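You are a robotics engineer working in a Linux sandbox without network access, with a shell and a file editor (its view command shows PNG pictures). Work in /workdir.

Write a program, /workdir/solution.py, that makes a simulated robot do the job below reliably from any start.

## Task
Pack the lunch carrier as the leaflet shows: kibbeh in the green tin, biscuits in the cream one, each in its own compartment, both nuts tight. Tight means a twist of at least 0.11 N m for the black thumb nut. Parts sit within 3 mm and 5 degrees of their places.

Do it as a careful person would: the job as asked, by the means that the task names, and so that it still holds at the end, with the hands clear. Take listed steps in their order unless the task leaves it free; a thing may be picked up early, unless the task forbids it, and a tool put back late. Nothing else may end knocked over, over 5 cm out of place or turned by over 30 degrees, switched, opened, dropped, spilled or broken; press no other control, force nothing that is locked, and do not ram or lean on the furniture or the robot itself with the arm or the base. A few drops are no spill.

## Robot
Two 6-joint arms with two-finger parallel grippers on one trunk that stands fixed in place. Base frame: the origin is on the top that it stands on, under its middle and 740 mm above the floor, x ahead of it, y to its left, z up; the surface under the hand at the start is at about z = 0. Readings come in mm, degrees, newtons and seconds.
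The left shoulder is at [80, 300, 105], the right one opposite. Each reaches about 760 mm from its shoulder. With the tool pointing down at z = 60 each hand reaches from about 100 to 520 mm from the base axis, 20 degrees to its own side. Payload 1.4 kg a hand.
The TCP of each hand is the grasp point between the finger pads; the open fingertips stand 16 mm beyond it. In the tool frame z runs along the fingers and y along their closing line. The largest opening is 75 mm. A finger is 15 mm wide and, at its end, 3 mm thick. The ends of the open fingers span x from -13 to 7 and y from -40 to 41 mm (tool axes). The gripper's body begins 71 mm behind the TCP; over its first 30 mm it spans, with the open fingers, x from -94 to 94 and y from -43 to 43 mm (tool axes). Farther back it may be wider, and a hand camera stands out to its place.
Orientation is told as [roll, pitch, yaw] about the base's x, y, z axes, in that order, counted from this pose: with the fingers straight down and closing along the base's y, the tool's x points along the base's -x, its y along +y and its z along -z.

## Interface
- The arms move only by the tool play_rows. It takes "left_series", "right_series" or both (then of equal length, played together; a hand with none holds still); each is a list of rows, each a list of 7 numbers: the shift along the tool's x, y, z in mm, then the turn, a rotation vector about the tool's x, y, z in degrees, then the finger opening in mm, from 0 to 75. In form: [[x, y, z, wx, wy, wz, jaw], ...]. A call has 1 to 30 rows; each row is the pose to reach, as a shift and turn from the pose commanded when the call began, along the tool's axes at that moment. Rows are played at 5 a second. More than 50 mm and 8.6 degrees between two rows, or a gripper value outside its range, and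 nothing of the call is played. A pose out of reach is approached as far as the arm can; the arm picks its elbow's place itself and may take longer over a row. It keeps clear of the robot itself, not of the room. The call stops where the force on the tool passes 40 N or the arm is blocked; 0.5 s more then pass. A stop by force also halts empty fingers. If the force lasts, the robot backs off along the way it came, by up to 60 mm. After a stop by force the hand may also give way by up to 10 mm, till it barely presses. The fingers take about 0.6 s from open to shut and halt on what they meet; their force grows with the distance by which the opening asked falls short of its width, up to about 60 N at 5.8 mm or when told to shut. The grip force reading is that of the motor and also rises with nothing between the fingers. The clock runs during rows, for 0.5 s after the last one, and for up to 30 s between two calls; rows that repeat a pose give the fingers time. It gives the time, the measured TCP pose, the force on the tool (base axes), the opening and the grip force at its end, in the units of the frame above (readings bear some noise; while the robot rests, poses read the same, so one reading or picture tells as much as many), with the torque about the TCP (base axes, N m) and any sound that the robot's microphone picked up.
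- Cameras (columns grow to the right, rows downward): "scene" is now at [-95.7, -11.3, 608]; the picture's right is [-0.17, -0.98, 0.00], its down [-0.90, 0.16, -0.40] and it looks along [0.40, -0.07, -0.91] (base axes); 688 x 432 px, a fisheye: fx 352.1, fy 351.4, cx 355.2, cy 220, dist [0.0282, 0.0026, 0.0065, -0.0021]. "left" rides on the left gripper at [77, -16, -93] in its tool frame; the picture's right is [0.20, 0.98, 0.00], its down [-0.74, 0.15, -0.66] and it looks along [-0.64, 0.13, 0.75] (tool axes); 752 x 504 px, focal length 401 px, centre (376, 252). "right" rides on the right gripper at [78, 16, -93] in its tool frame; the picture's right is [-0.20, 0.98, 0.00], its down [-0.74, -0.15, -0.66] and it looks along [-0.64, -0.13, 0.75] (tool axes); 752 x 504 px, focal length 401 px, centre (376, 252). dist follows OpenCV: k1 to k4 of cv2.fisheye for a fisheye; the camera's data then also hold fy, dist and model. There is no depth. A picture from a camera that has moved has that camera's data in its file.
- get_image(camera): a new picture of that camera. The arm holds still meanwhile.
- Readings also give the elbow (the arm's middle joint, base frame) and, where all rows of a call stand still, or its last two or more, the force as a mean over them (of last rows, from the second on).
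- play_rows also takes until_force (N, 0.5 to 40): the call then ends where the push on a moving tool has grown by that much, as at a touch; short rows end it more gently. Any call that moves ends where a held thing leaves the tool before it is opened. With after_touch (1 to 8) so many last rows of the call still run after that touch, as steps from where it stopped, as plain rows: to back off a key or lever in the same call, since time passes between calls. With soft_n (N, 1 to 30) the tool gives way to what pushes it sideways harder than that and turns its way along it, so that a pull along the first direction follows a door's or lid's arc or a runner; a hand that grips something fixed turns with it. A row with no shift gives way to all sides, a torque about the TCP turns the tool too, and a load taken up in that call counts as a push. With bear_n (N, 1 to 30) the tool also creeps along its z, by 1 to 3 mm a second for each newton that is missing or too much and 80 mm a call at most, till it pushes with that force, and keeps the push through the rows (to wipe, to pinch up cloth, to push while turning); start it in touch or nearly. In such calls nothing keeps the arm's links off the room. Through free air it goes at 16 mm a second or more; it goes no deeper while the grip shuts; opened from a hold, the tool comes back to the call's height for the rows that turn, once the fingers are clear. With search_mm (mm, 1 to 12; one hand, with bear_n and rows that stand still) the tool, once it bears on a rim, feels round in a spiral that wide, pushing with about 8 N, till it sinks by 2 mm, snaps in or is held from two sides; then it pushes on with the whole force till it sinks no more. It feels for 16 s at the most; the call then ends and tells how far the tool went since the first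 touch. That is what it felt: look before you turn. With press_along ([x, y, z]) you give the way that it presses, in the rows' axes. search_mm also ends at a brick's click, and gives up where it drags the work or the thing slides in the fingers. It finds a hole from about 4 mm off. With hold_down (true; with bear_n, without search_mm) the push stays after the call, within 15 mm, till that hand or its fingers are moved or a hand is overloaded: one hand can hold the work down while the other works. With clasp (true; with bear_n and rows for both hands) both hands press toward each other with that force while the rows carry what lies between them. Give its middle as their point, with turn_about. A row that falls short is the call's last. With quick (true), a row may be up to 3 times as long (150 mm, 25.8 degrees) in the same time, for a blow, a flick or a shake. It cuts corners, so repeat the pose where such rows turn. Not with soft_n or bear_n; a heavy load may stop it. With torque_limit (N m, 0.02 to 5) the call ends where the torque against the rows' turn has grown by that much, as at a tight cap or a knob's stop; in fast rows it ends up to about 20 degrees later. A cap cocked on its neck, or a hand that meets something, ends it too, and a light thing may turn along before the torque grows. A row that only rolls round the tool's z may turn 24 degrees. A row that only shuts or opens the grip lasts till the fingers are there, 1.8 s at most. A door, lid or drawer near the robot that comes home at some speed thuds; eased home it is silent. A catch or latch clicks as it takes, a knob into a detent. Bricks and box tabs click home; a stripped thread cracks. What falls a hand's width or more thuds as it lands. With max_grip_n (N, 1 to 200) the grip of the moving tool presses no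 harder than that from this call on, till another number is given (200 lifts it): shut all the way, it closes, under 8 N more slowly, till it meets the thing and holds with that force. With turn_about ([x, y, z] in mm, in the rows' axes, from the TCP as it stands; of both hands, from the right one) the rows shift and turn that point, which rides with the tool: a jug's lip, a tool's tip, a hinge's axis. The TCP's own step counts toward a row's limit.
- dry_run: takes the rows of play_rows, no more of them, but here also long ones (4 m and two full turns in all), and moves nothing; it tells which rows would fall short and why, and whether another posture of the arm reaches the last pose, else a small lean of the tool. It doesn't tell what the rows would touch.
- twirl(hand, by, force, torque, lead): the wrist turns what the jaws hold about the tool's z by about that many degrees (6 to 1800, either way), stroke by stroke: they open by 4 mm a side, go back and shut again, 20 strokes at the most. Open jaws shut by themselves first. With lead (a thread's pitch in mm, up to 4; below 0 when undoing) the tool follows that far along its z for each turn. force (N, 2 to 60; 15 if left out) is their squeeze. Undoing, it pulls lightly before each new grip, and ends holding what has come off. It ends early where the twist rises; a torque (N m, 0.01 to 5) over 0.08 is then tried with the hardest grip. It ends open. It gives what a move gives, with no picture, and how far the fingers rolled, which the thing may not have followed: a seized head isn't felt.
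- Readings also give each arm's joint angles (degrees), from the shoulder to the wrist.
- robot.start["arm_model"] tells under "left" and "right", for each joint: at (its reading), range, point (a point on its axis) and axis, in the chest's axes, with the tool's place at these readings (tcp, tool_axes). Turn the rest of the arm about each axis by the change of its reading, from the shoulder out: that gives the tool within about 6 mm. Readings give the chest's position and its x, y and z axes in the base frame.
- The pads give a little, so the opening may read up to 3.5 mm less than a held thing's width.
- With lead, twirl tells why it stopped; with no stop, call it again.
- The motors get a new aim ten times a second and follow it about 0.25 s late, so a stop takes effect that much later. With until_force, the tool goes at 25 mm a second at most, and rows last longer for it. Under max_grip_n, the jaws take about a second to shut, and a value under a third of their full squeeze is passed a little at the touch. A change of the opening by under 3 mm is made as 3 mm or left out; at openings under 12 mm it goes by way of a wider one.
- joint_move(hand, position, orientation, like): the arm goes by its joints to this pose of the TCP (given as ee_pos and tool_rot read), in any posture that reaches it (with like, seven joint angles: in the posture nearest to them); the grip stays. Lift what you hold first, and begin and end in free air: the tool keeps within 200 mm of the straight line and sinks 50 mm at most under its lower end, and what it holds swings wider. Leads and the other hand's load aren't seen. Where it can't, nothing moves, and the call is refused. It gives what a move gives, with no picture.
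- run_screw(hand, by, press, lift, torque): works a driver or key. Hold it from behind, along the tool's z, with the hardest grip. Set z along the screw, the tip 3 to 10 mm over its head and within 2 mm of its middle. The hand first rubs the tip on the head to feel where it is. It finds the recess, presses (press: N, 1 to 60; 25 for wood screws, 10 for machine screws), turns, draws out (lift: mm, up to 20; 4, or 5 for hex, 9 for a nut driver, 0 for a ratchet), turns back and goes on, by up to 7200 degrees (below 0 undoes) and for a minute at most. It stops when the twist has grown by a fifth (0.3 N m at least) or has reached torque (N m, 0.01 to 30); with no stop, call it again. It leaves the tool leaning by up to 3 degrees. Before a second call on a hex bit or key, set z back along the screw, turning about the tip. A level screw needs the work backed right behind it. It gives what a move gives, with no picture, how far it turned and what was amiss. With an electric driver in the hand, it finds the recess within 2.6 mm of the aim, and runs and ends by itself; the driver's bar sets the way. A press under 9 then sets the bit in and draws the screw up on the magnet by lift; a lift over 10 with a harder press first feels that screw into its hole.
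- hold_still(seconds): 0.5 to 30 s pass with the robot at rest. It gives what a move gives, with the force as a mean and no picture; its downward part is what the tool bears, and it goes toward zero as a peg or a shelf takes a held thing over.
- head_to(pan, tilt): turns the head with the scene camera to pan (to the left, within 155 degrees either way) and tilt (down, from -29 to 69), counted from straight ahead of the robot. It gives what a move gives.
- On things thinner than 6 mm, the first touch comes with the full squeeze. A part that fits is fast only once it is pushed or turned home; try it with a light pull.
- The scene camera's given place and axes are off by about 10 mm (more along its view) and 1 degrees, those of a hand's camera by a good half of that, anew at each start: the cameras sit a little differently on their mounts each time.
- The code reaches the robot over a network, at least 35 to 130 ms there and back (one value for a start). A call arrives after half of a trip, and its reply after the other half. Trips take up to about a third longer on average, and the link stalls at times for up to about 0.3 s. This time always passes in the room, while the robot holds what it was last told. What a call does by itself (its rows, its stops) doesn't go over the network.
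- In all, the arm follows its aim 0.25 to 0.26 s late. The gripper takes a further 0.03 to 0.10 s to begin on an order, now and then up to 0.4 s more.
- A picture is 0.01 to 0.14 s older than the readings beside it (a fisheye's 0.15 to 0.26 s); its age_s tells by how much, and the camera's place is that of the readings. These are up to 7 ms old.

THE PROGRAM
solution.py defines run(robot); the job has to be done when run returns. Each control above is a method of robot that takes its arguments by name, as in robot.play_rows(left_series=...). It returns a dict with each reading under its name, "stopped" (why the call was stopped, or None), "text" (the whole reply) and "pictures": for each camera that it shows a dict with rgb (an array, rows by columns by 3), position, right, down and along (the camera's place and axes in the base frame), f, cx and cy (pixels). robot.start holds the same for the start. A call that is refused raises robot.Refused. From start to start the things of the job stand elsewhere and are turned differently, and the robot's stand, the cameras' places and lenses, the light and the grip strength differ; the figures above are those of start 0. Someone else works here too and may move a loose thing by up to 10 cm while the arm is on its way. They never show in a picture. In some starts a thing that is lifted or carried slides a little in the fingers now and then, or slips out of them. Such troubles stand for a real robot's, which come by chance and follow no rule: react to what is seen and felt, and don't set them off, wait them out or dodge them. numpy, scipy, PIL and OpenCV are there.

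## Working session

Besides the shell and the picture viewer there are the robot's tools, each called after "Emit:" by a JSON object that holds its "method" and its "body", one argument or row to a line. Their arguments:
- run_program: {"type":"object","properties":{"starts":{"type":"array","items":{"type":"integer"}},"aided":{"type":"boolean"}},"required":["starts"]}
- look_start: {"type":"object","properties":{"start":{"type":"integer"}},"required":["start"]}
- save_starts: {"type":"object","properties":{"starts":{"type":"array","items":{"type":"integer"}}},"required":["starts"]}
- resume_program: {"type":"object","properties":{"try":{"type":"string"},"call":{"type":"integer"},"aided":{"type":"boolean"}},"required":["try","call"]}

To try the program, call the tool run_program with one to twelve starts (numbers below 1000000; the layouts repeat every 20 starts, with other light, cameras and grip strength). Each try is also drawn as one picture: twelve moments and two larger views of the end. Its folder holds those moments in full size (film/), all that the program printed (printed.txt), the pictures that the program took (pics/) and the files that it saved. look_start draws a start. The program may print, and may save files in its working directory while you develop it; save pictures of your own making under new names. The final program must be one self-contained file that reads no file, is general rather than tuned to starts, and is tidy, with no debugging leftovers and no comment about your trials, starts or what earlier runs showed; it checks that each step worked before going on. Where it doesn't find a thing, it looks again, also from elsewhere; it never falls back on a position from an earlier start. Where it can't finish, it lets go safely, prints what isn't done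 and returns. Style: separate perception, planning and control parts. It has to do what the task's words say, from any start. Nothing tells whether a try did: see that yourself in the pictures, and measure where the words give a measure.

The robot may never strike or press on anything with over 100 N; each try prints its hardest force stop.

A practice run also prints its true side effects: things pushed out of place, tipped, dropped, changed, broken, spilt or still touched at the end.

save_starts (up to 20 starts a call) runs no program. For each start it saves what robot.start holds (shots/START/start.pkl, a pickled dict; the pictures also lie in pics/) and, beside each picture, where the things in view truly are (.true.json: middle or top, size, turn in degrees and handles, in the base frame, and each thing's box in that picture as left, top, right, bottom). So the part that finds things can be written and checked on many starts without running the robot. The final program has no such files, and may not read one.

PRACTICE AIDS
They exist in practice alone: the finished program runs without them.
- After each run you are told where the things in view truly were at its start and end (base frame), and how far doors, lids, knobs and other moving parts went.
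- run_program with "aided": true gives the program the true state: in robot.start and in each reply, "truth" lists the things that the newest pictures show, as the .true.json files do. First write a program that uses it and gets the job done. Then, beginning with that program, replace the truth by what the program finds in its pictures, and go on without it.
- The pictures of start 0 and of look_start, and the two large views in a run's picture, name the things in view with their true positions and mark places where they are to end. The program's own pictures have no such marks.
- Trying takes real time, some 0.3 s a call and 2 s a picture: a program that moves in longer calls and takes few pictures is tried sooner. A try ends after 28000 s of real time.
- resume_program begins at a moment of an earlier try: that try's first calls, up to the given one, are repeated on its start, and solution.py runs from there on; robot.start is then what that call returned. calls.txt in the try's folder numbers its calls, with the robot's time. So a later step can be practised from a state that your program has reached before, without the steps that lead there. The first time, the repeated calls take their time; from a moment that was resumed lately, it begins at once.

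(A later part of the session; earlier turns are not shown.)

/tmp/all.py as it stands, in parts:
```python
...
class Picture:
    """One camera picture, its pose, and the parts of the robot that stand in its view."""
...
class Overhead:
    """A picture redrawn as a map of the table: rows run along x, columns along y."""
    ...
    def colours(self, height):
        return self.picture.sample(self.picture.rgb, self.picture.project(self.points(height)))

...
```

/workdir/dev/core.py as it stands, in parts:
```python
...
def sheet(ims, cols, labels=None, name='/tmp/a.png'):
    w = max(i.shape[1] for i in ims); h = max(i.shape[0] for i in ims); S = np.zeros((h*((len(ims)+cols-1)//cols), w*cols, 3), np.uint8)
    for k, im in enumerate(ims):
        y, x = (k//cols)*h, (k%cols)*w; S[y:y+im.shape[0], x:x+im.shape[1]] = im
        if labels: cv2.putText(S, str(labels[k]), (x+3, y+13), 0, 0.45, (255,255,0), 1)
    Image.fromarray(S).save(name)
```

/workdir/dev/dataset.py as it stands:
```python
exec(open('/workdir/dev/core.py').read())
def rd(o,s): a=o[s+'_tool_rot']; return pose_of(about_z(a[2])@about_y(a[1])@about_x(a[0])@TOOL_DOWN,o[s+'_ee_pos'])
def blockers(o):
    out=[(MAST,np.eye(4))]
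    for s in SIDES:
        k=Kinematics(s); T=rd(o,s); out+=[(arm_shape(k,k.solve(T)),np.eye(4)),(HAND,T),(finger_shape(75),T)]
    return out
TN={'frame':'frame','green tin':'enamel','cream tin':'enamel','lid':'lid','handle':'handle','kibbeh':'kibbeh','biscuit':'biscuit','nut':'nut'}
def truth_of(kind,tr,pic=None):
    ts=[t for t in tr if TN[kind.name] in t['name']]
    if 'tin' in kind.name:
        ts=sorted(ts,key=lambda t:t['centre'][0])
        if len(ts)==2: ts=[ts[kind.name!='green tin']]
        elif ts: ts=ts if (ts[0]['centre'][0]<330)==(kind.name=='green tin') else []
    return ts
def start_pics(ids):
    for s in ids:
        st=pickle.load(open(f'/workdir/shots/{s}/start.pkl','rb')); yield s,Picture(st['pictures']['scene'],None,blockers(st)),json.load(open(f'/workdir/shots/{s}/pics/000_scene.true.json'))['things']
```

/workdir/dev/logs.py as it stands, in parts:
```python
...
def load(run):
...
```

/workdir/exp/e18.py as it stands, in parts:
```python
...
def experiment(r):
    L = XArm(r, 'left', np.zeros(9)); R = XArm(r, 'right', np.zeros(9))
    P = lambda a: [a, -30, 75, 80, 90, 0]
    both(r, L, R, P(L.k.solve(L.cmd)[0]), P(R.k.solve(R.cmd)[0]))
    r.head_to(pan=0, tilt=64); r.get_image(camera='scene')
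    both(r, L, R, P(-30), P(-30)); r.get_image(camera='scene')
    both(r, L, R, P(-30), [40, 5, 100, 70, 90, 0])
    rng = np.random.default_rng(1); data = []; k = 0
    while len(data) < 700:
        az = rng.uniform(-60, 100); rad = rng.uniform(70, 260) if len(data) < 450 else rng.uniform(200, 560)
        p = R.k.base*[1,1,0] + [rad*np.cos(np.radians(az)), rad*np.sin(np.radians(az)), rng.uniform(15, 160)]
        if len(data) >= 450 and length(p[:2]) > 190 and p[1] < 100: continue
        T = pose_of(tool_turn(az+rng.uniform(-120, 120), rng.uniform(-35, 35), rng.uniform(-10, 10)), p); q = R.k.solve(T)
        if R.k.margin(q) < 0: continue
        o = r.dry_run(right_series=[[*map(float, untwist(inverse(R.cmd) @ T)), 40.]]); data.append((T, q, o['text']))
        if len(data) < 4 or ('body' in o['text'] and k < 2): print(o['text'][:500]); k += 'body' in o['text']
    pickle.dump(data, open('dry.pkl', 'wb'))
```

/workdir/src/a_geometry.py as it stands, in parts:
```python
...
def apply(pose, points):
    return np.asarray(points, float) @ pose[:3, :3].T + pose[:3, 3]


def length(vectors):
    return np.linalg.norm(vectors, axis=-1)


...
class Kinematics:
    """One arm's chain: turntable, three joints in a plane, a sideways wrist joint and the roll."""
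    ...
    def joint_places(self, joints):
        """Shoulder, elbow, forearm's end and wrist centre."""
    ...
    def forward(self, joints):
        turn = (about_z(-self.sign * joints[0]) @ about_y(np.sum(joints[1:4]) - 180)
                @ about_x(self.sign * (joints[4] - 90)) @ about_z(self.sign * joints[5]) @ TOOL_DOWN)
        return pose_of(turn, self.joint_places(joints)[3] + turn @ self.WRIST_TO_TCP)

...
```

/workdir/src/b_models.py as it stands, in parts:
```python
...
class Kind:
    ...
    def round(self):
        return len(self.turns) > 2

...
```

View /workdir/start0/pics/000_scene.png

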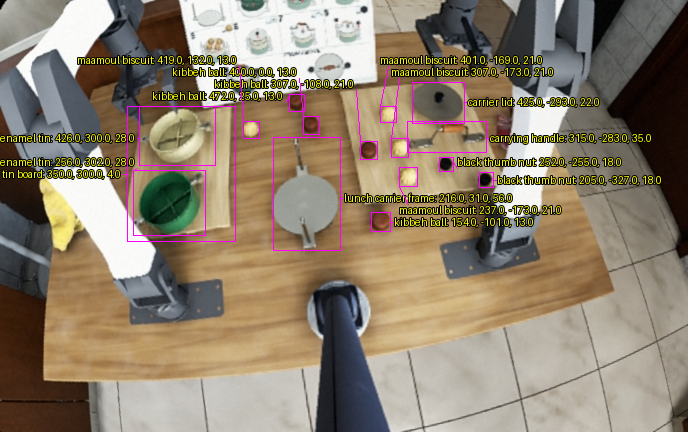

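```bash
cd /workdir && python - <<'E'
import json
for s in range(20):
    tr=json.load(open(f'shots/{s}/pics/000_scene.true.json'))['things']
    if s==0: print(tr[0]); print([t['name'] for t in tr])
    print(s, ' '.join(f"{t['name'].split()[-1][:3] if 'enamel' not in t['name'] else 'tin'}({t['centre'][0]:.0f},{t['centre'][1]:.0f}{',y%.0f'%t['yaw'] if any(n in t['name'] for n in('frame','enamel','handle')) else ''}{',T%.0f'%t['tilt'] if t['tilt']>2 else ''})" for t in tr if any(n in t['name'] for n in ('frame','enamel','lid','handle','nut','kibbeh','biscuit'))))
E
```

```text
{'name': 'lunch carrier frame', 'centre': [216.0, 31.0, 56.0], 'size': [176.0, 126.0, 112.0], 'yaw': -1.0, 'tilt': 0, 'foot_top_z': [0.0, 112.0], 'box': [273, 137, 340, 250]}
['lunch carrier frame', 'enamel tin', 'enamel tin', 'kibbeh ball', 'maamoul biscuit', 'kibbeh ball', 'maamoul biscuit', 'kibbeh ball', 'maamoul biscuit', 'kibbeh ball', 'maamoul biscuit', 'carrier lid', 'carrying handle', 'black thumb nut', 'black thumb nut', 'tin board']
0 fra(216,31,y-1) tin(256,302,y120) tin(426,300,y-90) bal(154,-101) bis(237,-173) bal(307,-108) bis(307,-173) bal(400,0) bis(401,-169) bal(472,25) bis(419,132) lid(425,-293) han(315,-283,y-90) nut(252,-255) nut(205,-327)
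1 fra(197,63,y176) tin(193,356,y-95) tin(357,362,y-92) bal(129,-98,T19) bis(172,-164) bal(257,-108) bis(257,-173) bal(356,-85) bis(327,-173) bal(411,122) bis(402,-159) lid(425,-303) han(265,-283,y-90) nut(225,-272) nut(19,-119)
2 fra(326,207,y-47) tin(292,542,y175) tin(494,513,y-180) bal(124,69) bis(237,-23) bal(307,42) bis(307,-23) bal(377,42) bis(377,-23) bal(460,-13) bis(471,160) lid(465,-181) han(315,-133,y-90) nut(222,-116) nut(102,-26)
3 fra(189,31,y179) tin(211,254,y-92) tin(369,163,y-89) bal(159,-144) bis(170,-232) bal(257,-158) bis(257,-223) bal(341,-30) bis(359,-165) bal(427,-117,T26) bis(397,-223) lid(454,-380,T8) han(265,-333,y-90) nut(190,-293)
4 fra(287,153,y116) tin(224,400,y-90) tin(401,459,y-180) bal(152,34,T25) bis(154,-167) bal(257,-8) bis(257,-73) bal(327,-8) bis(348,-82) bal(426,87) bis(424,-76) lid(457,-218,T7) han(265,-183,y-90) nut(216,-168) nut(29,-90)
5 fra(294,97,y-101) tin(267,412,y-75) tin(510,401,y14,T7) bal(160,-45) bis(237,-123) bal(307,-58) bis(307,-123) bal(365,-73) bis(411,62) bal(467,143) bis(473,73) lid(483,-242) han(315,-233,y-90) nut(212,-177) nut(198,-252)
6 fra(293,190,y-83) tin(267,448,y-92) tin(427,429,y90) bal(163,70) bis(207,-9) bal(307,42) bis(307,-23) bal(402,115) bis(374,26) bal(447,42) bis(447,-23) lid(443,-170) han(315,-133,y-90) nut(224,-115) nut(153,-72)
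7 fra(251,-147,y-89) tin(245,150,y161) tin(426,100,y-90) bal(214,-300) bis(237,-373) bal(391,-405) bis(357,-485) bal(408,-140) bis(369,-284) bal(427,-224) bis(480,-354) lid(461,-507) han(315,-483,y-90) nut(227,-439) nut(156,-355)
8 fra(302,115,y-83) tin(257,351,y-86) tin(409,361,y-86) bal(81,-55) bis(254,-116) bal(307,-54) bis(306,-119) bal(412,182) bis(376,-119) bal(462,120) bis(459,-86) lid(406,-217) han(313,-229,y-91) nut(249,-209) nut(153,-203)
9 fra(290,190,y-90) tin(263,454,y-93) tin(414,445,y-93) bal(168,58,T91) bis(207,1) bal(301,59) bis(307,-23) bal(407,208) bis(377,-23) bal(437,129) bis(430,266) lid(484,-118) han(315,-133,y-90) nut(235,-81) nut(201,-171)
10 fra(365,104,y-15) tin(274,350,y-90) tin(426,350,y-90) bal(151,-13) bis(205,-143) bal(307,-58) bis(307,-123) bal(390,-39) bis(377,-123) bal(447,-58) bis(437,-122) lid(440,-226) han(315,-233,y-90) nut(211,-216) nut(153,-268,T180)
11 fra(252,-91,y-93) tin(224,150,y-90) tin(376,150,y-90) bal(110,-11) bis(169,-283) bal(257,-258) bis(257,-323) bal(327,-245) bis(327,-323) bal(412,-80) bis(401,-159) lid(434,-479) han(265,-433,y-90) nut(-22,-430)
12 fra(307,101,y-40) tin(274,350,y-90) tin(434,309,y-91) bal(103,-13) bis(208,-117) bal(307,-58) bis(307,-123) bal(377,-58) bis(377,-123) bal(480,-14,T22) bis(457,-127) lid(425,-243) han(315,-233,y-90) nut(228,-221) nut(55,-100)
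13 fra(311,-58,y-84) tin(246,229,y85) tin(416,184,y-91) bal(136,-163) bis(260,-364) bal(307,-208) bis(307,-273) bal(377,-208) bis(377,-273) bal(428,-23) bis(449,-107) lid(481,-385) han(315,-383,y-90) nut(209,-337) nut(122,-436)
14 fra(286,66,y5) tin(250,400,y-123) tin(426,350,y-90) bal(211,-48) bis(237,-123) bal(307,-58) bis(307,-123) bal(377,-58) bis(377,-123) bal(449,165) bis(457,53) lid(479,-278) han(315,-233,y-90) nut(229,-229) nut(145,-132)
15 fra(256,93,y-92) tin(274,350,y-90) tin(469,418,y-151) bal(156,-32,T123) bis(218,-105) bal(249,-46) bis(306,-119) bal(375,-53) bis(402,56) bal(431,157) bis(467,67) lid(437,-180) han(316,-229,y-89) nut(208,-200) nut(129,-130)
16 fra(211,-46,y101) tin(224,200,y-90) tin(375,184,y-95) bal(187,-208) bis(187,-273) bal(257,-208) bis(257,-273) bal(360,-216) bis(327,-273) bal(398,-68) bis(397,-273) lid(365,-425) han(265,-383,y-90) nut(199,-319) nut(114,-230)
17 fra(178,157,y88) tin(218,402,y-88) tin(377,345,y-97) bal(119,5,T91) bis(170,-53) bal(257,-8) bis(257,-73) bal(338,174) bis(329,9) bal(432,91) bis(397,-73) lid(397,-186) han(265,-183,y-90) nut(154,-123) nut(42,-75)
18 fra(347,126,y164) tin(274,350,y-90) tin(513,400,y3,T7) bal(153,-33) bis(237,-123) bal(307,-58) bis(307,-123) bal(377,-58) bis(377,-123) bal(443,-32) bis(465,-118) lid(497,-251,T9) han(315,-233,y-90) nut(264,-212) nut(197,-241)
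19 fra(291,12,y-90) tin(244,311,y135) tin(479,302,y164) bal(202,-100,T91) bis(237,-223) bal(308,-134) bis(307,-223) bal(377,-158) bis(377,-223) bal(455,-10) bis(455,-69) lid(431,-371) han(315,-333,y-90) nut(209,-285)
```

```bash
cd /workdir && cat > /tmp/t.py <<'E'
exec(open('/workdir/dev/dataset.py').read())
D=pickle.load(open('runs/027_start7/dry.pkl','rb')); k=Kinematics('right')
def seg(p,a,b):
    t=np.clip((p-a)@(b-a)/((b-a)@(b-a)),0,1); return length(p-a-t*(b-a))
rows=[]
for T,q,text in D:
    P=k.joint_places(q); c=apply(T,[(-22,0,-61),(85,0,-119)])
    d=min(min(seg(p,P[0],P[1])-r, seg(p,k.base*[1,1,0],k.base)-r-6.5) for p,r in zip(c,(114,62)))
    rows.append((d,'no clear' in text,'body' in text, length(T[:2,3])))
rows=np.array(rows); far=rows[:,3]>200
for lo,hi in ((-99,-10),(-10,-5),(-5,0),(0,3),(3,6),(6,10),(10,20),(20,999)):
    m=far&(rows[:,0]>=lo)&(rows[:,0]<hi); print(lo,hi,m.sum(),rows[m,1].sum(),rows[m,2].sum())
for a in (0,-30,-45,-60):
    print(a,Kinematics('left').forward(np.array([a,-30,75,80,90,0.]))[:3,3], Kinematics('left').joint_places(np.array([a,-30,75,80,90,0.]))[1:].ravel())
print(Kinematics('left').forward(np.array([0,-10,85,80,90,0.]))[:3,3])
L=logs.load('027'); ims=[]
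for l in L:
    p=(l.get('out',{}).get('pictures') or {}).get('scene')
    if p and l['call']=='get_image':
        pic=Picture(dict(p,rgb=logs.rgb(p))); o=Overhead(pic); ims.append(o.colours(0).astype(np.uint8)[::-1,::-1]); t=o.tints
ims=ims[1:]
for c,s in ((0,300),(1,1200),(2,900)): ims.append(np.repeat(np.clip(128+s*cv2.GaussianBlur(t[...,c],(0,0),1.5),0,255).astype(np.uint8)[::-1,::-1,None],3,2))
sheet(ims,2)
E
python /tmp/t.py
```

```text
-99 -10 77 76.0 76.0
-10 -5 9 7.0 7.0
-5 0 10 8.0 9.0
0 3 5 1.0 1.0
3 6 6 0.0 0.0
6 10 6 0.0 2.0
10 20 27 3.0 5.0
20 999 259 5.0 4.0
0 [250.37 300.   375.53] [-52.   300.   333.63  78.85 300.   549.35 139.47 300.   506.9 ]
-30 [224.87 395.19 375.53] [-36.99 244.   333.63  76.32 309.42 549.35 128.82 339.73 506.9 ]
-45 [194.61 434.61 375.53] [-19.2  220.8  333.63  73.33 313.33 549.35 116.19 356.19 506.9 ]
-60 [155.19 464.87 375.53] [  4.   203.01 333.63  69.42 316.32 549.35  99.73 368.82 506.9 ]
[316.97 300.   250.09]
```

View /tmp/a.png

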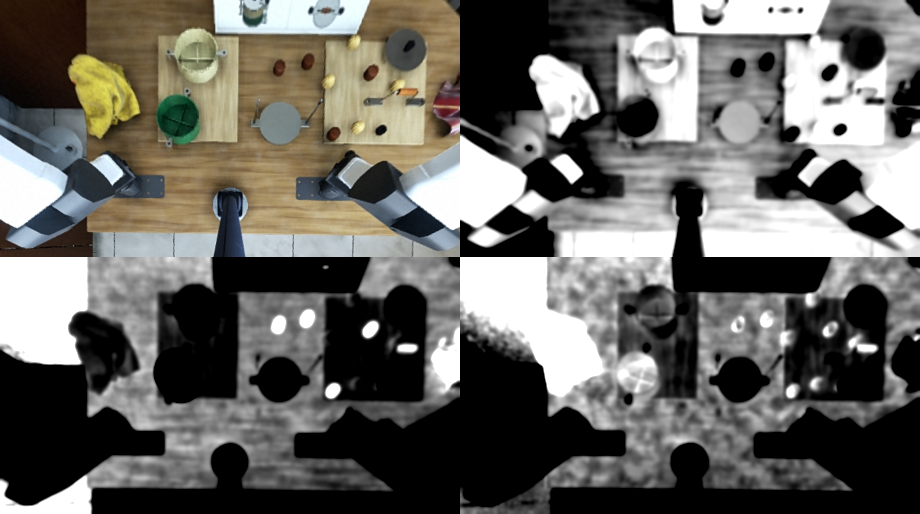

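```bash
cd /workdir && cat > /tmp/t.py <<'E'
exec(open('/workdir/dev/dataset.py').read())
ims=[];lab=[]
for s,pic,tr in start_pics(range(0,60,3)):
    o=Overhead(pic); t=o.tints
    f=cv2.GaussianBlur(-t[...,1]-0.5*t[...,2]+0.15*t[...,0],(0,0),1.5)
    P=o.PLACES; m=o.wooden&(P[...,0]>100)&(P[...,0]<480)&(np.abs(P[...,1])<560)
    v=f[m]; th=v.mean()
    for i in range(10): th=(np.median(v[v<th])+np.median(v[v>=th]))/2
    print(s,np.median(v[v<th]).round(3),np.median(v[v>=th]).round(3),v[v<th].std().round(3),v[v>=th].std().round(3),end=' | ')
    im=np.zeros(f.shape+(3,),np.uint8); im[o.wooden]=(120,70,20); im[o.wooden&(f>th)]=(250,230,150)
    ims.append(cv2.resize(im[::-1,::-1],None,fx=.6,fy=.6,interpolation=cv2.INTER_AREA)); lab.append(s)
sheet(ims,4,lab)
E
python /tmp/t.py
```

```text
0 -0.038 0.168 0.058 0.054 | 3 -0.035 0.124 0.051 0.062 | 6 -0.036 0.19 0.062 0.053 | 9 -0.055 0.159 0.064 0.046 | 12 -0.038 0.15 0.062 0.065 | 15 -0.07 0.127 0.06 0.062 | 18 -0.03 0.173 0.058 0.048 | 21 -0.003 0.191 0.057 0.056 | 24 -0.062 0.14 0.064 0.054 | 27 -0.051 0.164 0.063 0.056 | 30 -0.018 0.168 0.062 0.05 | 33 -0.08 0.114 0.061 0.066 | 36 -0.021 0.154 0.059 0.057 | 39 -0.032 0.196 0.068 0.056 | 42 -0.061 0.166 0.069 0.047 | 45 -0.051 0.159 0.055 0.047 | 48 -0.046 0.17 0.061 0.055 | 51 -0.075 0.159 0.067 0.071 | 54 -0.029 0.182 0.057 0.05 | 57 -0.019 0.203 0.063 0.047 | 
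```

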